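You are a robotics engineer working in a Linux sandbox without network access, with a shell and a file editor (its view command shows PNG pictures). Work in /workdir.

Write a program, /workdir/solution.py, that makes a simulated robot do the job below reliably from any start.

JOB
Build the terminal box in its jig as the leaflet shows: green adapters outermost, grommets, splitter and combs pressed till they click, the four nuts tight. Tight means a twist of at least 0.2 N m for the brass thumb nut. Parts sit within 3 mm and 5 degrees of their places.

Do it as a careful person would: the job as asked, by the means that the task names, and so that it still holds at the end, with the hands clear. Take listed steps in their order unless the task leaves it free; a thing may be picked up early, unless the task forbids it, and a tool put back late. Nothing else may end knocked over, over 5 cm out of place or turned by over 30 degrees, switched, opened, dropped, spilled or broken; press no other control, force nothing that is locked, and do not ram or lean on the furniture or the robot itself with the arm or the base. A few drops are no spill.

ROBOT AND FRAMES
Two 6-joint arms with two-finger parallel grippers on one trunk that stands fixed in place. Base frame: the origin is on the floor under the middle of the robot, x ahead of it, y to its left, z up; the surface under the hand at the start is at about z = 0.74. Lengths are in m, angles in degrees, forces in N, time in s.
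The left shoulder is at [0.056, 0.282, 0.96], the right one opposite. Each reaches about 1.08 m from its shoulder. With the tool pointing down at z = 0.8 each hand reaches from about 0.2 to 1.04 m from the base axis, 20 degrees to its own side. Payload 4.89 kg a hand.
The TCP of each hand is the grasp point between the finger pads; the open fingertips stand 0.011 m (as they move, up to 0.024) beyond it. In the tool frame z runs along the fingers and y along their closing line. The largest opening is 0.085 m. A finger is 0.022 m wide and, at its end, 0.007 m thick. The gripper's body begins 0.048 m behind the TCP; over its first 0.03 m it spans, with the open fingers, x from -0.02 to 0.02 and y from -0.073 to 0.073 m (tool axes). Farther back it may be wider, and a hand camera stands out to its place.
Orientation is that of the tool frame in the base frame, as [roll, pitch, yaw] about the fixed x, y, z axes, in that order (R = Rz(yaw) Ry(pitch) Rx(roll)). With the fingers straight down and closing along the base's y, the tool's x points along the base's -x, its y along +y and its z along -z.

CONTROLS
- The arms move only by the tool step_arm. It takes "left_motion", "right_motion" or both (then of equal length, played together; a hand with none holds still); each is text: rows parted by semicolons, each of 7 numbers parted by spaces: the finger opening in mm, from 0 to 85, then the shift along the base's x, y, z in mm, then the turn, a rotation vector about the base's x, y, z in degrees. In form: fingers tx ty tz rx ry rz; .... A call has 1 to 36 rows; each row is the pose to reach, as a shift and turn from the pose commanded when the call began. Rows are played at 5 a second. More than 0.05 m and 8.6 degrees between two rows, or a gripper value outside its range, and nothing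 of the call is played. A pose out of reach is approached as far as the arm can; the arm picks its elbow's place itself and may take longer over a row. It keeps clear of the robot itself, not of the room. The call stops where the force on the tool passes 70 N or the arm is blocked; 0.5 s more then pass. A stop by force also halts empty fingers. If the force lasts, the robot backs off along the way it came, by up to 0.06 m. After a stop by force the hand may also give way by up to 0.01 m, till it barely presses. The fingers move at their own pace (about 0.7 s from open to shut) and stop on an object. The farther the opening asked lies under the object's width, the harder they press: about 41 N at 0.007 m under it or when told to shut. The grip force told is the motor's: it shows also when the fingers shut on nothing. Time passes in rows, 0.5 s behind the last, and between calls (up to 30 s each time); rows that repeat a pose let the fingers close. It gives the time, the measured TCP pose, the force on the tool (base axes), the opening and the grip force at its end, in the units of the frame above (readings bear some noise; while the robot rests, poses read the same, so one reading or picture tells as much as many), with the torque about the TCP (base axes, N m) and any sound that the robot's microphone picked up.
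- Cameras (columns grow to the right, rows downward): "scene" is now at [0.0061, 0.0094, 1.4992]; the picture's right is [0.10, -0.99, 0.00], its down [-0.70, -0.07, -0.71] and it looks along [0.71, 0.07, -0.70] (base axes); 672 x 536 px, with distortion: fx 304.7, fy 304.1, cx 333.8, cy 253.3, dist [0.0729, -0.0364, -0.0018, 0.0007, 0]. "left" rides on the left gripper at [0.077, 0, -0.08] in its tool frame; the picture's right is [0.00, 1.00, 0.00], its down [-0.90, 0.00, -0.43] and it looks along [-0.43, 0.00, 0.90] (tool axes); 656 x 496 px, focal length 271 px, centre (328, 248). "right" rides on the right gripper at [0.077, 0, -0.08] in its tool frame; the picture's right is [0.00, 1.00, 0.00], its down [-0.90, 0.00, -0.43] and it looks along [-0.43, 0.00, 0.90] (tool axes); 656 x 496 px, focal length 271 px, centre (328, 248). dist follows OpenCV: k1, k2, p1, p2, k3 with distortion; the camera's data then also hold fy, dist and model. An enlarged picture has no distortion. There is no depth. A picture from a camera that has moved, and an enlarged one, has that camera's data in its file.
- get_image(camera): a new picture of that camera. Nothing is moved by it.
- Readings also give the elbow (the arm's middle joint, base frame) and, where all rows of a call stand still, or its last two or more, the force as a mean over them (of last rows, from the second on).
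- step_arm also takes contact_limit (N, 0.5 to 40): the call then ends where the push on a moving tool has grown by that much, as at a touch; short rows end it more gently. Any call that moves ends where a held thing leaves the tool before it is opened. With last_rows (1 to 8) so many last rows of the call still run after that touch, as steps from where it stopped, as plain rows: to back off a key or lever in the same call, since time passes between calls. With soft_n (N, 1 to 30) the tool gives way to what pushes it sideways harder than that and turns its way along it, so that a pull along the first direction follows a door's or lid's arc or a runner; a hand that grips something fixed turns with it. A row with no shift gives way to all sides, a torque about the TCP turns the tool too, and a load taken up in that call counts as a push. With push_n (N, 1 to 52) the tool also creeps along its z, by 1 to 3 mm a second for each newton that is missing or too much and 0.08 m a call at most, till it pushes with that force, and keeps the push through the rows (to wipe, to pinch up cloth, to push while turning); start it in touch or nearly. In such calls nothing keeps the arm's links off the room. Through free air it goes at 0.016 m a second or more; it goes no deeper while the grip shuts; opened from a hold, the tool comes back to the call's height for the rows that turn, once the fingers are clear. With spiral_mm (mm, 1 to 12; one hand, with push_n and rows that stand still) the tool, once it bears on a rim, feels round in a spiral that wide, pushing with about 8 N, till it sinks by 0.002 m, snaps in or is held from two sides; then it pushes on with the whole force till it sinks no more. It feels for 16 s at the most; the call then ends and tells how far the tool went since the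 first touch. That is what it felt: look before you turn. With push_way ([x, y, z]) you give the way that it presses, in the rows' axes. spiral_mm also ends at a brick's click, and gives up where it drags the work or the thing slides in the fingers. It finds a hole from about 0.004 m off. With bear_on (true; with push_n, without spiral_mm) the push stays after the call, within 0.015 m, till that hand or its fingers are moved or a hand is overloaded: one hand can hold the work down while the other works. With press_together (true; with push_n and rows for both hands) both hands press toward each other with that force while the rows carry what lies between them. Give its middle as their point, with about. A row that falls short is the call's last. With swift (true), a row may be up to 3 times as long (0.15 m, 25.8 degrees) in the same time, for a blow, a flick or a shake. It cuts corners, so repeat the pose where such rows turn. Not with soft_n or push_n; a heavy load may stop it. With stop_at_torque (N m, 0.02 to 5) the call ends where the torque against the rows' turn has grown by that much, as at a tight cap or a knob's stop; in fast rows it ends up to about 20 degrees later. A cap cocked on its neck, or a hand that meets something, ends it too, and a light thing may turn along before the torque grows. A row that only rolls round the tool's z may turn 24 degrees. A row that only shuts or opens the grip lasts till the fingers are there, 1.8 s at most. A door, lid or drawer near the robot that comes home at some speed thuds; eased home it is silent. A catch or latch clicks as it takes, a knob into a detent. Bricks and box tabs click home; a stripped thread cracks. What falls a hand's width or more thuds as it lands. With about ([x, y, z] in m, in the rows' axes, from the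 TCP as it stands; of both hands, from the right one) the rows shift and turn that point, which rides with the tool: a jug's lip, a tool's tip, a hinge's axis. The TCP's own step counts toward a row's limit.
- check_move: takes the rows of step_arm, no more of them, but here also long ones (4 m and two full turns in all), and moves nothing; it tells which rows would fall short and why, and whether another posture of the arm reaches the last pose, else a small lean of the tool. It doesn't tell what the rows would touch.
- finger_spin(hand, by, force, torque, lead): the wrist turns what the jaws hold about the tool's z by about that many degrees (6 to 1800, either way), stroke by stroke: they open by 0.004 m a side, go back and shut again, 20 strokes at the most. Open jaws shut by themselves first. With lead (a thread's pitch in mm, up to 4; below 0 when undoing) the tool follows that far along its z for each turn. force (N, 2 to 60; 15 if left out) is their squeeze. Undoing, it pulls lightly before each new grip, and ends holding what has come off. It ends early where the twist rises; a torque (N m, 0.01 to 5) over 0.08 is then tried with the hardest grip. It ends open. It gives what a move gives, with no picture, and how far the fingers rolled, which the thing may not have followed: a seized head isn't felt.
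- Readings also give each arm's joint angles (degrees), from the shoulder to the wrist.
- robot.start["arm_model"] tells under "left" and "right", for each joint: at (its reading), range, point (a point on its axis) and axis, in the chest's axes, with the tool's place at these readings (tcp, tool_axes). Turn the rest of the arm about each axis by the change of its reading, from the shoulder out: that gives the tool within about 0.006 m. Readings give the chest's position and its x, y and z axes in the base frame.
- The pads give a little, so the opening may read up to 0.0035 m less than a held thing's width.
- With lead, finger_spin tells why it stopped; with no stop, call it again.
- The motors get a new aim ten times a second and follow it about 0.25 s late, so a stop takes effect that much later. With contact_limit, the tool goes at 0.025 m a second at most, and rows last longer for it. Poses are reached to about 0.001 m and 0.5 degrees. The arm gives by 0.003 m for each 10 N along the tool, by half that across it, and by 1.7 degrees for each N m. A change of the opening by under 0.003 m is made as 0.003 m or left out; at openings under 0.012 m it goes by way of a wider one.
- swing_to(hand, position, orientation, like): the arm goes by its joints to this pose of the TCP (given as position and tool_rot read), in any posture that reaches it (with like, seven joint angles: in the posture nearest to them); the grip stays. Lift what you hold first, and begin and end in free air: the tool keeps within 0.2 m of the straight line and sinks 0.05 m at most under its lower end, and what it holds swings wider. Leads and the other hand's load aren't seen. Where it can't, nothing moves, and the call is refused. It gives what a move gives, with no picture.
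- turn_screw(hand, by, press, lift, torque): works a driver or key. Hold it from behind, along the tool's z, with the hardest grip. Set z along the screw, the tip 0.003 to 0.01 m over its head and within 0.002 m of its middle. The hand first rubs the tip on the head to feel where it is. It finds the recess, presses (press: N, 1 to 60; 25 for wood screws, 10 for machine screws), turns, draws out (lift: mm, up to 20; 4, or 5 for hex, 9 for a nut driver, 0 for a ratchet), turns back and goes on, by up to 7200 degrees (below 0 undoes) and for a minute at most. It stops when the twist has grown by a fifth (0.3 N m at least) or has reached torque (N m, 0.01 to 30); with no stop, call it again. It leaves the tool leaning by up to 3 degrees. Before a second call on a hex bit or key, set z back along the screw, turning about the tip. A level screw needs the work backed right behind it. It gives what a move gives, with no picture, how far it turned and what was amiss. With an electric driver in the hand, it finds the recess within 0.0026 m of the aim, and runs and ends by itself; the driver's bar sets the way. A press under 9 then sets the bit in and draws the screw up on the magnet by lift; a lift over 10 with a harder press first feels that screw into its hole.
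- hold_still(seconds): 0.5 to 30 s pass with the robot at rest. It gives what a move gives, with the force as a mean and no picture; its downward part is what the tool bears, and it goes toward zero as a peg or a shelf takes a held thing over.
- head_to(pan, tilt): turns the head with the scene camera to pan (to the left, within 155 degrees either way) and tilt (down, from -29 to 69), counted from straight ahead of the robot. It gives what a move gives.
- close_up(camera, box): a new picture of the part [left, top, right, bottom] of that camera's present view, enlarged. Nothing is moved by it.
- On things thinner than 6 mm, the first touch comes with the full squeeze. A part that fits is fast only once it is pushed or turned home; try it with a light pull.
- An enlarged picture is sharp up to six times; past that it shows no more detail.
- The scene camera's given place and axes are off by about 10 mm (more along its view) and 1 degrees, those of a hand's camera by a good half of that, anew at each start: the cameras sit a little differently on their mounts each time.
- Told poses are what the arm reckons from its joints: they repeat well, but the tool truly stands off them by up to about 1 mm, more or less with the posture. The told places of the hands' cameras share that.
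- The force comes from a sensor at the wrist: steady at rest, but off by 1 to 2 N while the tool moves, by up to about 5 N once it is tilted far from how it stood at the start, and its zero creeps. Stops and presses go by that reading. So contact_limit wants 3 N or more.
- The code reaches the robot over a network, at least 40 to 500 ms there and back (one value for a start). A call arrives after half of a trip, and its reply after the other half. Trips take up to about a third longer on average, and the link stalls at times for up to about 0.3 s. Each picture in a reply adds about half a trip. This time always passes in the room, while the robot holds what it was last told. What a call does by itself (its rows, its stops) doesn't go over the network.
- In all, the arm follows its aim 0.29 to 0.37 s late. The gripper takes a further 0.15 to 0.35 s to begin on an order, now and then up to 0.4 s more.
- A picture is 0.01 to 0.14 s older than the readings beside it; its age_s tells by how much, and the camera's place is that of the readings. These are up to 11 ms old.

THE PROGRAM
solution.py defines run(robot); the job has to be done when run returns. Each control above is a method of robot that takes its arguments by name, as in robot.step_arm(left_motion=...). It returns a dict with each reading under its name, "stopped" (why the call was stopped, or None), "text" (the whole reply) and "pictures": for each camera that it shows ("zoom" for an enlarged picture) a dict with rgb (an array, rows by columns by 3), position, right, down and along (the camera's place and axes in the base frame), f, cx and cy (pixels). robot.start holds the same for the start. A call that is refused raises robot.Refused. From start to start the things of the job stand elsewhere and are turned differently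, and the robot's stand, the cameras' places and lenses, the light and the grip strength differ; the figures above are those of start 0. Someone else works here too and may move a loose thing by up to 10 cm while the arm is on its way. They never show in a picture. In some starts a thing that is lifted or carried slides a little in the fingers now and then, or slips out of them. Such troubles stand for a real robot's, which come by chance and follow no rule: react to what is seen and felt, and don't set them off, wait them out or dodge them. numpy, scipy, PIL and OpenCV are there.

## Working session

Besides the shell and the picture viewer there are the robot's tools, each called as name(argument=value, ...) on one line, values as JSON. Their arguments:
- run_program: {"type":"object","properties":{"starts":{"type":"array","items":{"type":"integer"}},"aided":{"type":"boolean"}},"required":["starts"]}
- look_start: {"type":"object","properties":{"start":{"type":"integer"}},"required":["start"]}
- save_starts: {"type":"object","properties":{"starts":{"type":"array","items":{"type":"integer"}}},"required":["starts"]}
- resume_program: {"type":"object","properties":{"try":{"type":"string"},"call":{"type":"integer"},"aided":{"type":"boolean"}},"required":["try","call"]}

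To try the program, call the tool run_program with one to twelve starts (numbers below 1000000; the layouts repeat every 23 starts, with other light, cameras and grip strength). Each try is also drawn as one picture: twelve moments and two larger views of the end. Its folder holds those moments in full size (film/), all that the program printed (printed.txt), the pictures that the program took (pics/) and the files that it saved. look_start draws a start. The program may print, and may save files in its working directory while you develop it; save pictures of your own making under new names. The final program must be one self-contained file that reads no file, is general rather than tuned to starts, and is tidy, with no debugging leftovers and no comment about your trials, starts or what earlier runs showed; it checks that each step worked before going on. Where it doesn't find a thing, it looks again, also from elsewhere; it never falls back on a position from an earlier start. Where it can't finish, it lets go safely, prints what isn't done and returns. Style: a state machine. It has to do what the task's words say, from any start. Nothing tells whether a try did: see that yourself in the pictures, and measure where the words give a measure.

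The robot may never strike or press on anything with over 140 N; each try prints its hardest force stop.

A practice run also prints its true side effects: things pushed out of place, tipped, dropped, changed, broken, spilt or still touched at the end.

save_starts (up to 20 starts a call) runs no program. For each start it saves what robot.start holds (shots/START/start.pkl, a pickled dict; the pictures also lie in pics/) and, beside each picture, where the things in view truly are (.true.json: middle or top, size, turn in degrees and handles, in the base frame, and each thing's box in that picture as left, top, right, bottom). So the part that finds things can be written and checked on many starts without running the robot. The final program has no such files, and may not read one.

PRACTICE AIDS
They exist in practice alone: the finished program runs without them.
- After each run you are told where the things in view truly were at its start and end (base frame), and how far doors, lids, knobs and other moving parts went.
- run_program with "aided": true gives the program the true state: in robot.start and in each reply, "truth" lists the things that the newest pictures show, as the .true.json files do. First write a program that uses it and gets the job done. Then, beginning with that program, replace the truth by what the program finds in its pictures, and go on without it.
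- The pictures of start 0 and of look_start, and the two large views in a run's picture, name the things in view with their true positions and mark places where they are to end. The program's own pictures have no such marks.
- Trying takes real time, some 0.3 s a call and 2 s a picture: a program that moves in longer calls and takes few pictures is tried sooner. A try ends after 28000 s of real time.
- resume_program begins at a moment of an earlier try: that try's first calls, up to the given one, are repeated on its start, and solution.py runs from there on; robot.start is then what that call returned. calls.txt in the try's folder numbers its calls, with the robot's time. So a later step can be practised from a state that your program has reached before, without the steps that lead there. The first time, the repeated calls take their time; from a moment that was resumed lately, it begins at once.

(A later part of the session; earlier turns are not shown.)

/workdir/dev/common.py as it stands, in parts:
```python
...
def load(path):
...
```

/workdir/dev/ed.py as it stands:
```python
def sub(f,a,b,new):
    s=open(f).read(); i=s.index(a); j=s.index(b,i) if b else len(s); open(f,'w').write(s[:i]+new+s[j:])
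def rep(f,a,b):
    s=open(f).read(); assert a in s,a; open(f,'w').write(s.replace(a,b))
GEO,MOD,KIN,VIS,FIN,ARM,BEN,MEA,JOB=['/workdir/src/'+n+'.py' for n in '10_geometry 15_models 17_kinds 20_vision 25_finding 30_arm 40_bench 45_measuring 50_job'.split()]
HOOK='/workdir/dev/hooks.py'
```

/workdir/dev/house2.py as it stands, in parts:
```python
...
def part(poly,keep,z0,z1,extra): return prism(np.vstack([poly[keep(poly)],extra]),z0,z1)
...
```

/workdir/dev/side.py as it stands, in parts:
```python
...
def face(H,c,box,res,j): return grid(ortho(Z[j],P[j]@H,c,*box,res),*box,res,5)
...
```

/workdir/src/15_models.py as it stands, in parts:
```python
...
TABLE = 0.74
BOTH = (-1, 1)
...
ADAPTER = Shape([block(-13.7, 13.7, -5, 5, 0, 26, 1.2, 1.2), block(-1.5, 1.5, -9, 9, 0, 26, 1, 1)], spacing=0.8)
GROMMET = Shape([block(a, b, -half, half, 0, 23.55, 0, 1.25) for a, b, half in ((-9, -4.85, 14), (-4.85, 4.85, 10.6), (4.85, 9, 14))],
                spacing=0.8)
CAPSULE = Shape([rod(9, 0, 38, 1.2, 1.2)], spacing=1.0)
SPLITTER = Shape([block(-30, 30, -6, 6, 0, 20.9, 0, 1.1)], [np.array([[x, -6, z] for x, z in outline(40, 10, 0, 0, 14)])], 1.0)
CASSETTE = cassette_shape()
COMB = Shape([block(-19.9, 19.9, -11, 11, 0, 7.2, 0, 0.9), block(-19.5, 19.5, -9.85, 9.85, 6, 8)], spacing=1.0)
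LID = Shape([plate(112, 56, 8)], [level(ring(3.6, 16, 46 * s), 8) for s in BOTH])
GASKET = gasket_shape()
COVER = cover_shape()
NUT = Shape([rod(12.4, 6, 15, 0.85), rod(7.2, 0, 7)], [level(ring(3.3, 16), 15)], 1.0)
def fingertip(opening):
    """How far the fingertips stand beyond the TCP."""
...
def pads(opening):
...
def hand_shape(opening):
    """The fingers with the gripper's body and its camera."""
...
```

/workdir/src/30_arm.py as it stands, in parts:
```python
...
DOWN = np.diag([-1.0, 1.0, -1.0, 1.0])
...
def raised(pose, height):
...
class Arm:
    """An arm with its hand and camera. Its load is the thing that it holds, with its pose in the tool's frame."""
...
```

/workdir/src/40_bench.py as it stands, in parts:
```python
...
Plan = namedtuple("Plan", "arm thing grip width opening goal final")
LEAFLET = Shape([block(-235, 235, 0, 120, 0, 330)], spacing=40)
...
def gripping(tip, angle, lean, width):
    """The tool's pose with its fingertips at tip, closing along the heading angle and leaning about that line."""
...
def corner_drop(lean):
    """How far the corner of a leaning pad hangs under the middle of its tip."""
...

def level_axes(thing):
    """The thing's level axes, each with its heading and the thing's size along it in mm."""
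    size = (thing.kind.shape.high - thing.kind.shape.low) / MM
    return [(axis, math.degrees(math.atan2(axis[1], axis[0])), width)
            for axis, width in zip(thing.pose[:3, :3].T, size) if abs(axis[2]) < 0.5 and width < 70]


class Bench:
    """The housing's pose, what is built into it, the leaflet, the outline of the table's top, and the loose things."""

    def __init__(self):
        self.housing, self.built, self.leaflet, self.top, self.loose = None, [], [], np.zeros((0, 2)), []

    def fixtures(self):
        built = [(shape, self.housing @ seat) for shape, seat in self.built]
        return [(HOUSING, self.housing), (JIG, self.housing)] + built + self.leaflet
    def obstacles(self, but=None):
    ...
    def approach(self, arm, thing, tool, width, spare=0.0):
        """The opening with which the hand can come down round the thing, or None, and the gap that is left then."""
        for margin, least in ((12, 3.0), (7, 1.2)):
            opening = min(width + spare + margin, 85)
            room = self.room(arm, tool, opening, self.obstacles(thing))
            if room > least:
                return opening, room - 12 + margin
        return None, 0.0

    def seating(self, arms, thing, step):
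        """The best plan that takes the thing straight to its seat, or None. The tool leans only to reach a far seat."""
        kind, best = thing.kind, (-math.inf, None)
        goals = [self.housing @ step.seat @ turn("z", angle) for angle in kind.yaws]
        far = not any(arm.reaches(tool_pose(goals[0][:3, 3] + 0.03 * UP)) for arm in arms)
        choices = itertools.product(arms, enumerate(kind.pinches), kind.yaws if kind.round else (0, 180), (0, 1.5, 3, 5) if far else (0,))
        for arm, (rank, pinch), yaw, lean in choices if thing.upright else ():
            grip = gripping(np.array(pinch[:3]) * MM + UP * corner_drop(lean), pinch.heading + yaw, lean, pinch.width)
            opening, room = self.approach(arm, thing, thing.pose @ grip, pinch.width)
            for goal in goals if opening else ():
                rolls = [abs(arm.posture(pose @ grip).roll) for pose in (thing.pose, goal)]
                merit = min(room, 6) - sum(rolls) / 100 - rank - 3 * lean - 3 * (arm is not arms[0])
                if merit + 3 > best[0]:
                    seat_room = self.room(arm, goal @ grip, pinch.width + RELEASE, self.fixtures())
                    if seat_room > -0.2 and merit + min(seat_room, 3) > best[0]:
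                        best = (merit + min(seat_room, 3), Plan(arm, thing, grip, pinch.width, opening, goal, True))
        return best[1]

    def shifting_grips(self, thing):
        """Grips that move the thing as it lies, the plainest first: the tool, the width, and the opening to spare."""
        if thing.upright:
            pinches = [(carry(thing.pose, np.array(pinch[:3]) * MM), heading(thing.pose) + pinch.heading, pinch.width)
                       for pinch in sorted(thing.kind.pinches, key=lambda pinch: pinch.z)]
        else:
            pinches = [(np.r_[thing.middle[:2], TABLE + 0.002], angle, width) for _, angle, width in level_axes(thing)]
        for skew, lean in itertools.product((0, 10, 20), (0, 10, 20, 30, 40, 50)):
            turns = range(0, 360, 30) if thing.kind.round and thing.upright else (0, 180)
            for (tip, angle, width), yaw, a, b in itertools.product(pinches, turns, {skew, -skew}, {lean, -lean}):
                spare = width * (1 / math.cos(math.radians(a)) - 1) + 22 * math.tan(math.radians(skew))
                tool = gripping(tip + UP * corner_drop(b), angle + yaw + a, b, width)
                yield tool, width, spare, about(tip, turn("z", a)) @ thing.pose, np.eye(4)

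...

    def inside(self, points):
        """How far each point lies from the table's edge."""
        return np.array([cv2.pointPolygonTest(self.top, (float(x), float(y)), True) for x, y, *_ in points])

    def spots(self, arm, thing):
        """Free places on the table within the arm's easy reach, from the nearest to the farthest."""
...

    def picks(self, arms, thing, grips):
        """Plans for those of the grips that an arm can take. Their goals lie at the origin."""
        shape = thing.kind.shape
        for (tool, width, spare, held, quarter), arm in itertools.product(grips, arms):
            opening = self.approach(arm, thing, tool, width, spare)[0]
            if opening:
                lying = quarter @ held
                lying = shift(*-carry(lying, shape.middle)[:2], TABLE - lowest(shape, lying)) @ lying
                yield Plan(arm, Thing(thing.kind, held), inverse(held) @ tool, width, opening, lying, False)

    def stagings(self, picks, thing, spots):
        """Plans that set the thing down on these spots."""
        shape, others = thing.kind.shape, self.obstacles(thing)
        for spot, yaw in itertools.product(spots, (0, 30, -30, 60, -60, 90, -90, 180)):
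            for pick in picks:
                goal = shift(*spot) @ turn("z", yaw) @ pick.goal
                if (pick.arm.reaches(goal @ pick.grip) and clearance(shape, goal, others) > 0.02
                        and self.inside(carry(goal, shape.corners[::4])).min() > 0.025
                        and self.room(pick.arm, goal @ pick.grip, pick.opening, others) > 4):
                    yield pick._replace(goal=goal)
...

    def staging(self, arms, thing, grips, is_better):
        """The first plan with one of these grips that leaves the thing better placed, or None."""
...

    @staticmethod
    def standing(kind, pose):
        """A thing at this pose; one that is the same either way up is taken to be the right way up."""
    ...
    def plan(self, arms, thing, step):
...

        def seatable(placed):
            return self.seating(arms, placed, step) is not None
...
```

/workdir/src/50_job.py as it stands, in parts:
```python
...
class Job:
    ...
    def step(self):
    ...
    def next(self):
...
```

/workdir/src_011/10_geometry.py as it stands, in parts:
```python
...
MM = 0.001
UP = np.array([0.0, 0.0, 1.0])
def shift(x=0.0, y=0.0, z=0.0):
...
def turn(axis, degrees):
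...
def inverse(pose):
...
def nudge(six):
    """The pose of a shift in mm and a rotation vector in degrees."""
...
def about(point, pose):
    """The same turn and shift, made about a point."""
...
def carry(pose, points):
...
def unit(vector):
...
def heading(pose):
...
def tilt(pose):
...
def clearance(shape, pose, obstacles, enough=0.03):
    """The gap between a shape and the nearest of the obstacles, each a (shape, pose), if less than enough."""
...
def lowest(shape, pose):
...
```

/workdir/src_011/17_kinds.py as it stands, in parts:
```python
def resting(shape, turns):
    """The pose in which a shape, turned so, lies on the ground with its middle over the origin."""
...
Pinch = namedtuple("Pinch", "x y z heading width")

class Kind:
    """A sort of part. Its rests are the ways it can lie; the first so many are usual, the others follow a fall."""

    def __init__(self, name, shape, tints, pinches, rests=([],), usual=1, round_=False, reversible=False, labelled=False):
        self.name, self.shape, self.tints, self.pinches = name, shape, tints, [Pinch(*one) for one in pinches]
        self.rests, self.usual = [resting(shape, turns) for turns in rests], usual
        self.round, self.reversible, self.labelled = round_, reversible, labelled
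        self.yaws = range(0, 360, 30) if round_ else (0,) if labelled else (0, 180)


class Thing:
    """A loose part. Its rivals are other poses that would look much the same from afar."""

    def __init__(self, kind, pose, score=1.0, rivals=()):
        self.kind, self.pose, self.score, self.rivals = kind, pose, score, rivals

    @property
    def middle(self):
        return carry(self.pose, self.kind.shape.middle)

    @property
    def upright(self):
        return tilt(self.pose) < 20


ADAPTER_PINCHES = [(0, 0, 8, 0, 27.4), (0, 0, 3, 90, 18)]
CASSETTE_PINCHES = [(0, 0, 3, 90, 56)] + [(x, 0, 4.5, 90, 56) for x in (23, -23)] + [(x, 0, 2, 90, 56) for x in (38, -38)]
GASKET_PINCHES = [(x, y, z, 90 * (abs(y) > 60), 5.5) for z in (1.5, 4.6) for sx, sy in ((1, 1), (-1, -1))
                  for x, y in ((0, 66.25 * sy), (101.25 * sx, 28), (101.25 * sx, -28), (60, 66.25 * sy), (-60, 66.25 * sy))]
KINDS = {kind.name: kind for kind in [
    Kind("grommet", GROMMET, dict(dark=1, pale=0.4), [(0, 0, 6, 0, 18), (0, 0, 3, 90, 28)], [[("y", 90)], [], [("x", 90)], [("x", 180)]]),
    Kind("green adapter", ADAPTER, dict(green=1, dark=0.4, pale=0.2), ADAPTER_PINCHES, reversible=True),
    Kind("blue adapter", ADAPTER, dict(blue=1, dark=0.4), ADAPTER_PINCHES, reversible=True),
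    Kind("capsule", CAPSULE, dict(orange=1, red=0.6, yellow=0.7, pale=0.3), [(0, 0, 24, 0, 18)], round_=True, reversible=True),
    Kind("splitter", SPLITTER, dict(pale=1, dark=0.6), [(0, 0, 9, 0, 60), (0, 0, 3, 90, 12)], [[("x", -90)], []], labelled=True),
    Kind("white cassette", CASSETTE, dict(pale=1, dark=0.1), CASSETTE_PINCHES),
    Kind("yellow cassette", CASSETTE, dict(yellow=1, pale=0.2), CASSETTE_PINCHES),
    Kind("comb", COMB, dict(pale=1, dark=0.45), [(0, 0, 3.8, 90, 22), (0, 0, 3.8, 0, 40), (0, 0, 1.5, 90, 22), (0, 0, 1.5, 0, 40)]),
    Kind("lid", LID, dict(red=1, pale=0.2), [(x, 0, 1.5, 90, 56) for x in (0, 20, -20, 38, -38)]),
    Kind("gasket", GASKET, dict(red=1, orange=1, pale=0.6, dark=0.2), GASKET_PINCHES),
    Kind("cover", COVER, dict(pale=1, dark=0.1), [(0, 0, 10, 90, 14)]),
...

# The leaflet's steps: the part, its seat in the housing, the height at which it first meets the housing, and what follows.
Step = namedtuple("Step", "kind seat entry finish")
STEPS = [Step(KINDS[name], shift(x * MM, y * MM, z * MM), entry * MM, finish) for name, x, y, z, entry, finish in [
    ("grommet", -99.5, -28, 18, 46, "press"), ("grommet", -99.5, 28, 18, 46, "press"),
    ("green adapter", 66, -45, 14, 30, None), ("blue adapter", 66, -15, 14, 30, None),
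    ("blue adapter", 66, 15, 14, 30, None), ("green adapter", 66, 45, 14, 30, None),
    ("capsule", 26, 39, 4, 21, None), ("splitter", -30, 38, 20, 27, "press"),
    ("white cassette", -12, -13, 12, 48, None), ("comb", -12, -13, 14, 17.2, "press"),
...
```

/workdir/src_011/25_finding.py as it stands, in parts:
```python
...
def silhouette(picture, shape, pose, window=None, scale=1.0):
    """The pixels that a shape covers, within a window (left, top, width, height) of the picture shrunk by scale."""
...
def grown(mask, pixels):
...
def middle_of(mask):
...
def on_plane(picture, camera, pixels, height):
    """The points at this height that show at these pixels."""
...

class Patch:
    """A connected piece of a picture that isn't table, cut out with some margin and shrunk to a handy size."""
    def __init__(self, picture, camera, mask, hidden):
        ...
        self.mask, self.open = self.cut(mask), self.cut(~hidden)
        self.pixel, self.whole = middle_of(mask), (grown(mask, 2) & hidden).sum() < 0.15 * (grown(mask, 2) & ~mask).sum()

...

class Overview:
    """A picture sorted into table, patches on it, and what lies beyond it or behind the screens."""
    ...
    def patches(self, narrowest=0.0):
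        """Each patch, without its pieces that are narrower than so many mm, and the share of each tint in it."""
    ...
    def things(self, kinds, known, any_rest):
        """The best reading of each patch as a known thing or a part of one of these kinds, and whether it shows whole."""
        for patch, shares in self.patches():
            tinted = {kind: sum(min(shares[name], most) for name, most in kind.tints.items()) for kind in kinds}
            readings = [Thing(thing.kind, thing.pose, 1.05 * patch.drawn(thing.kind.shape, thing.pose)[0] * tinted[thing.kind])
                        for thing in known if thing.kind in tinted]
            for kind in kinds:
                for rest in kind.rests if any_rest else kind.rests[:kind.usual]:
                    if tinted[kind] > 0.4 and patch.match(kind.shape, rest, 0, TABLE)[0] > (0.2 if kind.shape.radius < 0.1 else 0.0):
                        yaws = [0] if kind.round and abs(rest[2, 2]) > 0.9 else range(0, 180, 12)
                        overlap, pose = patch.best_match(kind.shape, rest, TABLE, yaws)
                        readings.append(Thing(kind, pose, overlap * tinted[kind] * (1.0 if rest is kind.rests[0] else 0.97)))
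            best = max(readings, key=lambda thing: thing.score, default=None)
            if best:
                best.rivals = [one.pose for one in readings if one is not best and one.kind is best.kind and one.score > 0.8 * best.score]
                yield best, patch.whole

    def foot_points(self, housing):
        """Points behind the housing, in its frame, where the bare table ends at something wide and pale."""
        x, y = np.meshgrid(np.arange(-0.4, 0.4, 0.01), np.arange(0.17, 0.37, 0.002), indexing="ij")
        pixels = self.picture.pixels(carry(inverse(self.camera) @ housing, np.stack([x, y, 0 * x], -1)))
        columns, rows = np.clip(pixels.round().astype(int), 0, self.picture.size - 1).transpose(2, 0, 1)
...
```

View /workdir/v/a.png

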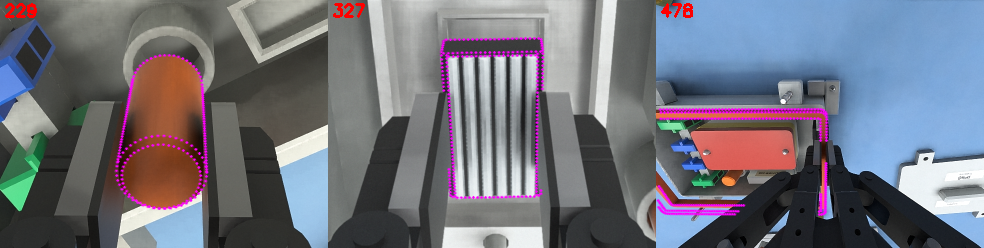

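```bash
cd /workdir && cp -r src src_012 && python3 - <<'E'
exec(open('dev/ed.py').read())
sub(KIN,'class Kind:','# The leaflet','''class Kind:
    """A sort of part, with the most that each tint may cover of it.

    Its rests are the ways it can lie: the first is the usual one, the others follow a fall and may show other tints.
    Where its seat leaves no room for a deep grip, it is let go so many mm above the seat.
    """

    def __init__(self, name, shape, tints, pinches, rests=([],), underside=None, above=0.0, marks=""):
        self.name, self.shape, self.tints, self.pinches = name, shape, tints, [Pinch(*one) for one in pinches]
        self.rests, self.underside, self.above = [resting(shape, turns) for turns in rests], underside or tints, above * MM
        self.round, self.reversible = "round" in marks, "reversible" in marks
        self.yaws = range(0, 360, 30) if self.round else (0,) if "labelled" in marks else (0, 180)

    def disorder(self, pose):
        """The number of quarter turns by which this pose is off upright."""
        quarters = round(tilt(pose) / 90)
        return quarters % 2 if self.reversible else quarters


class Thing:
    """A loose part. Its rivals are other poses that look much the same from afar; a propped one isn't flat on the table."""

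    def __init__(self, kind, pose, score=1.0, propped=False):
        self.kind, self.pose, self.score, self.propped, self.rivals = kind, pose, score, propped, []

    @property
    def middle(self):
        return carry(self.pose, self.kind.shape.middle)

    @property
    def upright(self):
        return tilt(self.pose) < 10 and not self.propped


FLAT, OVER, SIDE, BACK, END = [], [("x", 180)], [("x", 90)], [("x", -90)], [("y", 90)]
ADAPTER_PINCHES = [(0, 0, 8, 0, 27.4), (0, 0, 3, 90, 18)]
ADAPTER_RESTS = [FLAT, SIDE + [("y", 19.5)], END]
CASSETTE_PINCHES = [(0, 0, 3, 90, 56)] + [(x, 0, 4.5, 90, 56) for x in (23, -23)] + [(x, 0, 2, 90, 56) for x in (38, -38)]
GASKET_PINCHES = [(x * s, y * s, 2.4, 90 * (y > 60), 5.5) for x, y in ((0, 66.25), (45, 66.25), (-45, 66.25), (101.25, 0)) for s in BOTH]
KINDS = {kind.name: kind for kind in [
    Kind("grommet", GROMMET, dict(dark=1, pale=0.4), [(0, 0, 6, 0, 18), (0, 0, 3, 90, 28)], [END, FLAT, SIDE, OVER]),
    Kind("green adapter", ADAPTER, dict(green=1, dark=0.4, pale=0.2), ADAPTER_PINCHES, ADAPTER_RESTS, marks="reversible"),
    Kind("blue adapter", ADAPTER, dict(blue=1, dark=0.4), ADAPTER_PINCHES, ADAPTER_RESTS, marks="reversible"),
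    Kind("capsule", CAPSULE, dict(orange=1, red=0.6, yellow=0.7, pale=0.3), [(0, 0, 20, 0, 18)], [FLAT, SIDE], marks="round reversible"),
    Kind("splitter", SPLITTER, dict(pale=1, dark=0.6), [(0, 0, 9, 0, 60), (0, 0, 3, 90, 12)], [BACK, FLAT, SIDE, OVER], marks="labelled"),
    Kind("white cassette", CASSETTE, dict(pale=1, dark=0.1), CASSETTE_PINCHES, [FLAT, OVER, END]),
    Kind("yellow cassette", CASSETTE, dict(yellow=1, pale=0.2), CASSETTE_PINCHES, [FLAT, OVER, END]),
    Kind("comb", COMB, dict(pale=1, dark=0.45), [(0, 0, 1.8, 90, 22), (0, 0, 1.8, 0, 40)], [FLAT, OVER, SIDE, END],
         underside=dict(dark=1, pale=0.2), above=2),
    Kind("lid", LID, dict(red=1, pale=0.2), [(x, 0, 1.5, 90, 56) for x in (0, 20, -20, 38, -38)], marks="reversible"),
    Kind("gasket", GASKET, dict(red=1, orange=1, pale=0.6, dark=0.2), GASKET_PINCHES, above=2, marks="reversible"),
    Kind("cover", COVER, dict(pale=1, dark=0.1), [(0, 0, 10, 90, 14)]),
    Kind("nut", NUT, dict(yellow=1, pale=0.85, dark=0.15), [(0, 0, 4, 0, 24.6)], [FLAT, OVER, SIDE, [("x", 49)]], marks="round"),
]}

''')
# ---- planner
rep(BEN,'''        for margin, least in ((12, 3.0), (7, 1.2)):
            opening = min(width + spare + margin, 85)
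            room = self.room(arm, tool, opening, self.obstacles(thing))
            if room > least:''','''        for margin, least in ((12, 3.0), (7, 1.2), (3.5, 0.0))[:2 + thing.propped]:
            opening = min(width + spare + margin, 85)
            room = self.room(arm, tool, opening, self.obstacles(thing))
            if room > least:''')
rep(BEN,'''goals = [self.housing @ step.seat @ turn("z", angle) for angle in kind.yaws]''','''goals = [self.housing @ raised(step.seat, kind.above) @ turn("z", angle) for angle in kind.yaws]''')
sub(BEN,'    def shifting_grips(self','    def inside(self','''    def lifting(self, arm, thing, tool, width, spare=0.0, twist=np.eye(4), tipping=np.eye(4)):
        """The plan to lift the thing so, or None. The jaws may twist it; its goal is to lie, tipped, at the origin."""
        opening, shape, held = self.approach(arm, thing, tool, width, spare)[0], thing.kind.shape, twist @ thing.pose
        if not opening:
            return None
        lying = tipping @ held
        lying = shift(*-carry(lying, shape.middle)[:2], TABLE - lowest(shape, lying)) @ lying
        return Plan(arm, Thing(thing.kind, held), inverse(held) @ tool, width, opening, lying, False)

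    def shifts(self, arms, thing):
        """Plans that lift the thing as it lies, the plainest first."""
        if thing.upright:
            pinches = [(carry(thing.pose, np.array(pinch[:3]) * MM), heading(thing.pose) + pinch.heading, pinch.width)
                       for pinch in sorted(thing.kind.pinches, key=lambda pinch: pinch.z)]
        else:
            pinches = [(np.r_[point[:2], TABLE + 0.002], math.degrees(math.atan2(axis[1], axis[0])), width)
                       for point, axis, width, _ in handles(thing) if abs(axis[2]) < 0.1]
        turns = range(0, 360, 30) if thing.kind.round and thing.upright else (0, 180)
        for skew, lean in itertools.product((0, 10, 20), (0, 10, 20, 30, 40, 50)):
            for (tip, angle, width), yaw, a, b, arm in itertools.product(pinches, turns, {skew, -skew}, {lean, -lean}, arms):
                spare = width * (1 / math.cos(math.radians(a)) - 1) + 22 * math.tan(math.radians(skew))
                tool = gripping(tip + UP * corner_drop(b), angle + yaw + a, b, width)
                yield self.lifting(arm, thing, tool, width, spare, about(tip, turn("z", a)))

    def tippings(self, arms, thing):
        """Plans that lift a thing that isn't upright, to set it down on a better face."""
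        for tipping, tools, width in tipping_grips(thing):
            for arm, yaw in itertools.product(arms, (0, 180)):
                plans = (self.lifting(arm, thing, tool @ turn("z", yaw), width, tipping=tipping) for tool in tools)
                yield next((plan for plan in plans if plan and clearance(
                    hand_shape(round(plan.opening)), plan.grip, [(thing.kind.shape, np.eye(4))]) > 0.5 * MM), None)

''')
sub(BEN,'def level_axes(thing):','class Bench:','''def handles(thing):
    """The ways to take a thing across two faces: a point between them, the closing line, the width, and the thing's axes."""
    kind, size = thing.kind, (thing.kind.shape.high - thing.kind.shape.low) / MM
    ways = [(pinch.x, pinch.y, pinch.heading // 90, pinch.width) for pinch in kind.pinches] + [(0, 0, 2, size[2])] * int(size.max() < 70)
    level_x = math.degrees(math.atan2(-thing.pose[2, 0], thing.pose[2, 1]))
    for (x, y, axis, width), yaw in itertools.product(ways, level_x + np.arange(0, 180, 30) if kind.round else [0]):
        frame = thing.pose @ turn("z", yaw)
        yield carry(frame, [x * MM, y * MM, kind.shape.middle[2]]), frame[:3, axis], width, frame[:3, :3].T


def bites(thing, point, closing, width, backward, tipping):
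    """Tool poses that close on a handle with the wrist toward backward, from the deepest grip to the shallowest.

    The pads stay off the table both as the thing lies and when it is tipped.
    """
    shape, axes = thing.kind.shape, np.eye(4)
    axes[:3, :3] = np.c_[np.cross(backward, closing), closing, -backward]
    across, along, deep = ((carry(thing.pose, shape.points) - point) @ axes[:3, :3] / MM).T
    touched = np.abs(np.abs(along) - width / 2) < 0.5
    tips, grips = np.vstack(pads(width + 7)) * MM, []
    for aside, depth in itertools.product((0, 3, -3, 6, -6), np.arange(12.0, -22.0, -0.5)):
        bite = depth - deep[touched & (np.abs(across - aside) < 9)].min(initial=math.inf)
        tool = shift(*point) @ axes @ shift(aside * MM, 0, (depth - fingertip(width)) * MM)
        corners = carry(tool, tips)
        if (3.5 < bite < 30 and corners[:, 2].min() > TABLE + 0.0013
                and carry(tipping, corners)[:, 2].min() > lowest(shape, tipping @ thing.pose) + 0.0013):
            grips.append((depth - 0.2 * abs(aside), aside, tool))
    chosen = []
    for depth, aside, tool in sorted(grips, key=lambda grip: -grip[0]):
        if all(abs(depth - other[0]) + abs(aside - other[1]) / 3 > 1.9 for other in chosen):
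            chosen.append((depth, aside, tool))
    return [tool for _, _, tool in chosen]


def tipping_grips(thing):
    """Turns that put the thing on a better face, each with tool poses and a width; the most upright and least leaning first."""
    kind, options = thing.kind, []
    for point, closing, width, axes in handles(thing):
        steepest = unit(UP - closing * closing[2])
        for top in [sign * axis for axis in axes for sign in BOTH if abs(axis @ closing) < 0.5 and abs(closing[2]) < 0.72]:
            tipping = np.eye(4)
            tipping[:3, :3] = np.array([closing, np.cross(top, closing), top])
            tipping = turn("z", math.degrees(math.atan2(closing[1], closing[0]))) @ tipping
            disorder = kind.disorder(tipping @ thing.pose)
            height = np.ptp(carry(tipping @ thing.pose, kind.shape.corners)[:, 2])
            askew = thing.propped or np.abs(axes[:, 2]).max() < 0.99
            for lean in (0, 15, -15, 30, -30, 45, -45) if askew or disorder < kind.disorder(thing.pose) else ():
                backward = nudge([0, 0, 0, *closing * lean])[:3, :3] @ steepest
                leans = np.degrees(np.arccos(np.clip([backward[2], backward @ top], -1, 1)))
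                if leans.max() < 50 and top[2] > -0.2:
                    cost = 40 * disorder + leans.sum() / 4 + leans.max() / 2 + (disorder > 0) * height / MM / 2
                    options.append((cost, point, closing, width, backward, tipping))
    for _, point, closing, width, backward, tipping in sorted(options, key=lambda option: option[0]):
        yield tipping, bites(thing, point, closing, width, backward, tipping), width


''')
sub(BEN,'    def picks(self','    def stagings(self','')
sub(BEN,'    def staging(self','    @staticmethod','''    def staging(self, arms, thing, picks, is_better):
        """The first plan that begins with one of these picks and leaves the thing better placed, or None."""
        picks = filter(None, picks)
        takers = sorted(arms, key=lambda arm: np.linalg.norm(arm.shoulder - self.housing[:3, 3]))
        for some in (list(itertools.islice(picks, 8)) for _ in range(3)):
            for taker in takers if some else ():
                for plan in itertools.islice(self.stagings(some, thing, self.spots(taker, thing)), 200):
                    if is_better(self.standing(thing.kind, plan.goal)):
                        return plan
        return None

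''')
sub(BEN,'        def seatable(placed):',None,'''        def is_ready(placed):
            return bool(self.seating(arms, placed, step) if placed.upright else any(self.tippings(arms, placed)))

        try:
            if thing.upright:
                return self.seating(arms, thing, step) or self.staging(arms, thing, self.shifts(arms, thing), is_ready)
            return (self.staging(arms, thing, self.tippings(arms, thing), is_ready)
                    or self.staging(arms, thing, () if thing.propped else self.shifts(arms, thing), is_ready))
        finally:
            self.loose = everything
''')
# ---- finding
sub(FIN,'class Patch:','class Overview:','''def filled(mask):
    hull = np.zeros(mask.shape, np.uint8)
    if mask.any():
        cv2.fillConvexPoly(hull, cv2.convexHull(cv2.findNonZero(mask.astype(np.uint8))), 1)
    return hull > 0


class Patch:
    """A connected piece of a picture that isn't table, cut out with some margin and shrunk to a handy size."""

    def __init__(self, picture, camera, mask, hidden):
        left, top, width, height = cv2.boundingRect(mask.astype(np.uint8))
        pad = max(width, height) // 2 + 3
        self.picture, self.camera, self.back = picture, camera, inverse(camera)
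        self.window = (left - pad, top - pad, width + 2 * pad, height + 2 * pad)
        self.scale = min(2.0, 130 / max(self.window[2:]))
        self.mask, self.open = self.cut(mask), self.cut(~hidden)
        self.hull = filled(self.mask) & self.open
        self.pixel, self.whole = middle_of(mask), not (grown(mask, 2) & hidden).any()

    def cut(self, mask):
        left, top, width, height = self.window
        edge = (self.scale - 1) / 2
        warp = np.array([[self.scale, 0, edge - left * self.scale], [0, self.scale, edge - top * self.scale]])
        return cv2.warpAffine(mask.astype(np.float32), warp, (round(width * self.scale), round(height * self.scale))) > 0.5

    def drawn(self, shape, pose, hulls=False):
        """How well the shape at this pose covers the patch, or the one's hull the other's, and where it would show."""
        whole = silhouette(self.picture, shape, self.back @ pose, self.window, self.scale)
        shown, mask = whole & self.open, self.mask
        in_sight = shown.sum() / max(whole.sum(), 1)
        if hulls:
            shown, mask = filled(shown) & self.open, self.hull
        return (shown & mask).sum() / max((shown | mask).sum(), 1) * in_sight ** 0.35, shown

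    def match(self, shape, rest, yaw, floor):
        """The overlap of the hulls and the pose of the shape, lying so, when its middle is put on the patch's."""
        height = floor + carry(rest, shape.corners)[:, 2].max() / 2
        aim = self.pixel
        for _ in range(4):
            x, y, _ = on_plane(self.picture, self.camera, [aim], height)[0]
            pose = shift(x, y, floor) @ turn("z", yaw) @ rest
            overlap, shown = self.drawn(shape, pose, hulls=True)
            if not shown.any() or not self.hull.any():
                break
            aim = aim + (middle_of(self.hull) - middle_of(shown)) / self.scale
        return overlap, pose

    def best_match(self, shape, rest, floor, yaws):
        _, pose = max((self.match(shape, rest, yaw, floor) for yaw in yaws), key=lambda one: one[0])
        for size, hulls in ((4, True), (4, True), (2, True), (2, False), (1, False)):
            best = self.drawn(shape, pose, hulls)[0]
            for axis, sign in itertools.product((0, 1, 5) if len(yaws) > 1 else (0, 1), BOTH):
                place = shift(*(pose @ inverse(rest))[:3, 3])
                other = place @ nudge(np.eye(6)[axis] * sign * size) @ inverse(place) @ pose
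                overlap = self.drawn(shape, other, hulls)[0]
                if overlap > best:
                    best, pose = overlap, other
        return best, pose


''')
rep(FIN,'self.pixel, self.whole = middle_of(mask), not (grown(mask, 2) & hidden).any()','self.pixel, self.whole = middle_of(mask), (grown(mask, 2) & hidden).sum() < 0.15 * (grown(mask, 2) & ~mask).sum()')
sub(FIN,'        for patch, shares in self.patches():\n            tinted','    def foot_points','''        for patch, shares in self.patches():
            def tinted(kind, pose):
                usual = abs(pose[2, :3] @ kind.rests[0][2, :3] - 1) < 0.1
                return sum(min(shares[name], most) for name, most in (kind.tints if usual else kind.underside).items())

            readings = [Thing(thing.kind, thing.pose, 1.05 * patch.drawn(thing.kind.shape, thing.pose)[0] * tinted(thing.kind, thing.pose))
                        for thing in known if thing.kind in kinds and not thing.propped]
            for kind in kinds:
                for rest in kind.rests if any_rest else kind.rests[:1]:
                    if tinted(kind, rest) > 0.4 and patch.match(kind.shape, rest, 0, TABLE)[0] > 0.2:
                        yaws = [0] if kind.round and abs(rest[2, 2]) > 0.9 else range(0, 360 if kind.round else 180, 12)
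                        overlap, pose = patch.best_match(kind.shape, rest, TABLE, yaws)
                        readings.append(Thing(kind, pose, overlap * tinted(kind, rest) * (1.0 if rest is kind.rests[0] else 0.97)))
            best = max(readings, key=lambda thing: thing.score, default=None)
            if best:
                best.rivals = [one.pose for one in readings if one is not best and one.kind is best.kind and one.score > 0.8 * best.score]
                yield best, patch.whole

''')
E
cat > dev/t_plan.py <<'E'
# t_plan.py STARTS : plans all steps from the benches seen in run 012
exec(open('/workdir/dev/common.py').read())
import time
def bench_of(run,k=0):
    D=pickle.load(open(f'/workdir/runs/{run}/log.pkl','rb')); n=[n for n in D['notes'] if n['who']=='state' and n['name']=='next'][k]
    b=Bench(); b.housing=n['housing']; b.top=n['top']; b.loose=[Thing(KINDS[a],p,sc) for a,p,sc in n['loose'] if sc>0.55]
    b.leaflet=[(LEAFLET,b.housing@shift(0,0.245))]
    return b
arms=[Arm(None,h) for h in('left','right')]
def chain(b,t,st,n=5):
    w=''
    for k in range(n):
        pl=b.plan(arms,t,st)
        if t in b.loose: b.loose.remove(t)
        if not pl: return w+'NONE'
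        if pl.final: return w+pl.arm.side[0].upper()
        w+=pl.arm.side[0]+'%d>%d/%d,'%(tilt(pl.thing.pose@pl.grip@DOWN),tilt(pl.goal@pl.grip@DOWN),np.linalg.norm(carry(pl.goal,st.kind.shape.middle)-t.middle)*100)
        t=b.standing(st.kind,pl.goal); b.loose.append(t)
    return w+'LOOP'
if __name__=='__main__':
  for s in sys.argv[1:]:
    b=bench_of('012_start'+s); o=[]; worst=0
    for st in STEPS:
        th=sorted([t for t in b.loose if t.kind is st.kind],key=lambda t:(not t.upright,t.score<0.6)); t0=time.process_time()
        w=st.kind.name[:3]+':'+(chain(b,th[0],st) if th else '-')
        worst=max(worst,time.process_time()-t0)
        b.built.append((st.kind.shape,st.seat))
        if not w.endswith((':L',':-')): o.append(w)
    print(s,'%.1fs'%worst,' '.join(o),flush=True)
E
export OMP_NUM_THREADS=1 OPENBLAS_NUM_THREADS=1; for i in 2 3 4 5 6 7 8 9 10 11 12 13; do echo $i; done | timeout 570 xargs -P2 -n6 python3 -u dev/t_plan.py
```

```text
2 0.3s gro:l45>45/0,L blu:R spl:l45>45/0,L lid:l9>9/27,L gas:R
8 0.5s gro:l45>44/0,L gro:l44>45/5,L blu:r0>0/23,L gre:l9>9/18,L spl:l45>45/0,L lid:l29>29/19,L gas:r29>29/24,L nut:l20>20/12,L
9 0.2s gro:l0>0/5,l45>45/2,L gro:l45>45/0,L gre:R blu:l10>10/7,L spl:l44>45/0,L lid:l9>9/17,L gas:R
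3 0.7s gro:l44>45/2,L gro:l0>0/9,l45>45/0,L gre:l29>29/20,L spl:l0>0/0,r45>45/0,L lid:l19>19/23,L
10 0.1s gro:l45>45/0,L gro:l0>0/11,l45>45/0,L gre:r0>0/9,L spl:l44>45/0,L lid:l20>20/22,L gas:R
11 0.2s gro:l45>45/2,L gro:l45>45/3,L gre:r0>0/17,L gre:r0>0/12,L spl:l45>45/0,L lid:l29>29/24,L gas:r0>0/12,L
12 0.2s gro:l45>45/2,L gro:l44>45/2,L spl:r44>45/23,L lid:l9>9/21,L
4 1.2s gro:l0>0/0,r45>44/0,L gro:r45>45/0,L gre:R gre:R spl:r20>20/18,r45>45/0,L lid:l29>29/12,L gas:R
13 0.2s gro:l44>45/0,L gro:l44>45/7,L gre:R spl:r45>45/12,L gas:R cov:l10>10/7,L
5 0.6s gro:l45>45/0,L gro:l45>45/2,L gre:r29>29/25,L blu:R spl:l0>0/0,r45>45/0,L lid:l10>10/12,L gas:R
6 1.0s gro:l45>45/0,L gro:l0>0/0,l45>45/0,L blu:R blu:r30>30/21,L spl:r45>45/0,L lid:l19>19/28,L gas:R nut:r0>0/9,L
7 0.2s gro:l45>44/2,L gro:l44>45/0,L blu:r0>0/10,L gre:l19>19/12,L gas:R cov:l10>10/4,L
```

```bash
cd /workdir && wc -l src/* && cat build.sh && cat dev/ed.py && cat src/00_head.py src/10_geometry.py
```

```text
   12 src/00_head.py
  176 src/10_geometry.py
   96 src/15_models.py
   81 src/17_kinds.py
  112 src/20_vision.py
  187 src/25_finding.py
  210 src/30_arm.py
  256 src/40_bench.py
  117 src/45_measuring.py
  287 src/50_job.py
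 1534 total
#!/bin/bash
# ./build.sh [dev [extra python]]
cd /workdir; cat src/*.py > solution.py
if [ "$1" = dev ]; then cat dev/hooks.py >> solution.py; echo "$2" >> solution.py; fi
python3 -m py_compile solution.py
def sub(f,a,b,new):
    s=open(f).read(); i=s.index(a); j=s.index(b,i) if b else len(s); open(f,'w').write(s[:i]+new+s[j:])
def rep(f,a,b):
    s=open(f).read(); assert a in s,a; open(f,'w').write(s.replace(a,b))
GEO,MOD,KIN,VIS,FIN,ARM,BEN,MEA,JOB=['/workdir/src/'+n+'.py' for n in '10_geometry 15_models 17_kinds 20_vision 25_finding 30_arm 40_bench 45_measuring 50_job'.split()]
HOOK='/workdir/dev/hooks.py'
import enum
import functools
import itertools
import math
from collections import namedtuple

import cv2
import numpy as np
from scipy.optimize import least_squares
from scipy.spatial import ConvexHull
from scipy.spatial.transform import Rotation

# ---------------------------------------------------------------------------------------------------------------------
# Poses and solid models
# ---------------------------------------------------------------------------------------------------------------------

MM = 0.001
UP = np.array([0.0, 0.0, 1.0])


def shift(x=0.0, y=0.0, z=0.0):
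    pose = np.eye(4)
    pose[:3, 3] = x, y, z
    return pose


def turn(axis, degrees):
    c, s = math.cos(math.radians(degrees)), math.sin(math.radians(degrees))
    i, j = {"x": (1, 2), "y": (2, 0), "z": (0, 1)}[axis]
    pose = np.eye(4)
    pose[i, i], pose[i, j], pose[j, i], pose[j, j] = c, -s, s, c
    return pose


def inverse(pose):
    back = np.eye(4)
    back[:3, :3] = pose[:3, :3].T
    back[:3, 3] = -back[:3, :3] @ pose[:3, 3]
    return back


def nudge(six):
    """The pose of a shift in mm and a rotation vector in degrees."""
    pose = shift(*(np.asarray(six[:3]) * MM))
    pose[:3, :3] = cv2.Rodrigues(np.radians(np.asarray(six[3:], float)))[0]
    return pose


def about(point, pose):
    """The same turn and shift, made about a point."""
    return shift(*point) @ pose @ shift(*-np.asarray(point))


def difference(pose, base):
    """The six numbers that nudge base into pose, in base's own axes."""
    step = inverse(base) @ pose
    return np.r_[step[:3, 3] / MM, Rotation.from_matrix(step[:3, :3]).as_rotvec(degrees=True)]


def carry(pose, points):
    return np.asarray(points) @ pose[:3, :3].T + pose[:3, 3]


def unit(vector):
    return vector / max(np.linalg.norm(vector), 1e-12)


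def heading(pose):
    return math.degrees(math.atan2(pose[1, 0], pose[0, 0]))


def tilt(pose):
    return math.degrees(math.atan2(math.hypot(pose[0, 2], pose[1, 2]), pose[2, 2]))


def wrap(degrees, period=360.0):
    return (degrees + period / 2) % period - period / 2


def ring(radius, count=24, x=0.0, y=0.0):
    angles = np.arange(count) * 2 * math.pi / count
    return np.c_[x + radius * np.cos(angles), y + radius * np.sin(angles)]


def outline(length, width, radius=0.0, x=0.0, y=0.0):
    """A rectangle, with rounded corners if a radius is given."""
    points = []
    for quarter, (sx, sy) in enumerate([(1, 1), (-1, 1), (-1, -1), (1, -1)]):
        angles = (quarter + np.linspace(0, 1, 5 if radius else 1)) * math.pi / 2
        points.append(np.c_[x + sx * (length / 2 - radius) + radius * np.cos(angles),
                            y + sy * (width / 2 - radius) + radius * np.sin(angles)])
    return np.vstack(points)


def level(polygon, z):
    return np.c_[polygon, np.full(len(polygon), float(z))]


def prism(polygon, low, high):
    return np.vstack([level(polygon, low), level(polygon, high)])


def block(x0, x1, y0, y1, z0, z1, top=0.0, foot=0.0):
    """The corners of a box whose upper and lower edges may be bevelled."""
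    return np.vstack([level(outline(abs(x1 - x0) - 2 * inset, abs(y1 - y0) - 2 * inset, 0, (x0 + x1) / 2, (y0 + y1) / 2), z)
                      for inset, z in {(foot, z0), (0, z0 + foot), (0, z1 - top), (top, z1)}])


def rod(radius, z0, z1, top=0.0, foot=0.0, x=0.0, y=0.0):
    """The corners of an upright cylinder whose upper and lower edges may be bevelled."""
    return np.vstack([level(ring(radius - inset, 24, x, y), z)
                      for inset, z in {(foot, z0), (0, z0 + foot), (0, z1 - top), (top, z1)}])


class Shape:
    """Convex solids and closed lines drawn on their faces, given in mm; kept in metres as points along their edges."""

    def __init__(self, solids, lines=(), spacing=1.5):
        self.solids = [corners * MM for corners in solids]
        self.corners = np.vstack(self.solids)
        self.low, self.high = self.corners.min(0), self.corners.max(0)
        self.middle, self.radius = (self.low + self.high) / 2, np.linalg.norm(self.high - self.low) / 2
        self.spacing = spacing * MM
        edges, planes = [], []
        for number, corners in enumerate(solids):
            hull = ConvexHull(corners * MM)
            planes.append(np.unique(hull.equations.round(7), axis=0))
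            for face, neighbours in enumerate(hull.neighbors):
                for far, other in enumerate(neighbours):
                    one, two = hull.equations[face, :3], hull.equations[other, :3]
                    if face < other and one @ two < 0.9999:
                        a, b = hull.points[np.delete(hull.simplices[face], far)]
                        edges.append((a, b, one, two, one @ two < 0.8, number))
        for line in lines:
            normal = unit(np.cross(line, np.roll(line, -1, axis=0)).sum(0))
            edges += [(a * MM, b * MM, normal, normal, True, -1) for a, b in zip(line, np.roll(line, -1, axis=0))]
        self.planes = np.vstack(planes)
        self.first_plane = np.cumsum([0] + [len(p) for p in planes[:-1]])
        rows = []
        for index, (a, b, one, two, crease, number) in enumerate(edges):
            length = np.linalg.norm(b - a)
            count = max(1, round(length / self.spacing))
            rows += [np.r_[a + (b - a) * (k + 0.5) / count, (b - a) / length, one, two, crease, number,
                           length / count / self.spacing, index] for k in range(count)]
        rows = np.array(rows)
        own = rows[:, 13:14] == np.arange(len(solids))
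        rows = rows[(rows[:, 13] < 0) | np.all((self.gaps(rows[:, :3]) > 2e-5) | own, axis=1)]
        self.points, self.tangents, self.one, self.two = (rows[:, k:k + 3] for k in (0, 3, 6, 9))
        self.crease, self.share, self.edge = rows[:, 12] > 0, rows[:, 14], rows[:, 15].astype(int)

    def gaps(self, points):
        """How far each point lies outside each solid."""
        return np.maximum.reduceat(points @ self.planes[:, :3].T + self.planes[:, 3], self.first_plane, axis=1)

    def hides(self, eye, points, margin=0.0):
        """Which of the points are hidden from the eye by this shape, grown by the margin."""
        normals, offsets = self.planes[:, :3], self.planes[:, 3] - margin + 5e-5
        at_eye = normals @ eye + offsets
        rise = points @ normals.T + offsets - at_eye
        where = -at_eye / np.where(np.abs(rise) < 1e-12, 1e-12, rise)
        enters = np.maximum.reduceat(np.where(rise < -1e-12, where, 0.0), self.first_plane, axis=1)
        leaves = np.minimum.reduceat(np.where(rise < -1e-12, 1.0, where), self.first_plane, axis=1)
        return np.any(np.maximum(enters, 0.0) < np.minimum(leaves, 1.0), axis=1)

    def facing(self, eye):
        """The numbers of the edge points that show from the eye, and which of them lie on an outline."""
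        toward = eye - self.points
        one, two = (self.one * toward).sum(1) > 0, (self.two * toward).sum(1) > 0
        chosen = np.flatnonzero((one != two) | (one & two & self.crease))
        chosen = chosen[~self.hides(eye, self.points[chosen])]
        return chosen, (one != two)[chosen]


def clearance(shape, pose, obstacles, enough=0.03):
    """The gap between a shape and the nearest of the obstacles, each a (shape, pose), if less than enough."""
    least = enough
    for other, other_pose in obstacles:
        step = inverse(other_pose) @ pose
        if np.linalg.norm(carry(step, shape.middle) - other.middle) < shape.radius + other.radius + least:
            for one, two, between in ((shape, other, step), (other, shape, inverse(step))):
                points = carry(between, one.points)
                points = points[np.all((points > two.low - least) & (points < two.high + least), axis=1)]
                least = min(least, two.gaps(points).min()) if len(points) else least
    return least


def lowest(shape, pose):
    return carry(pose, shape.corners)[:, 2].min()
```

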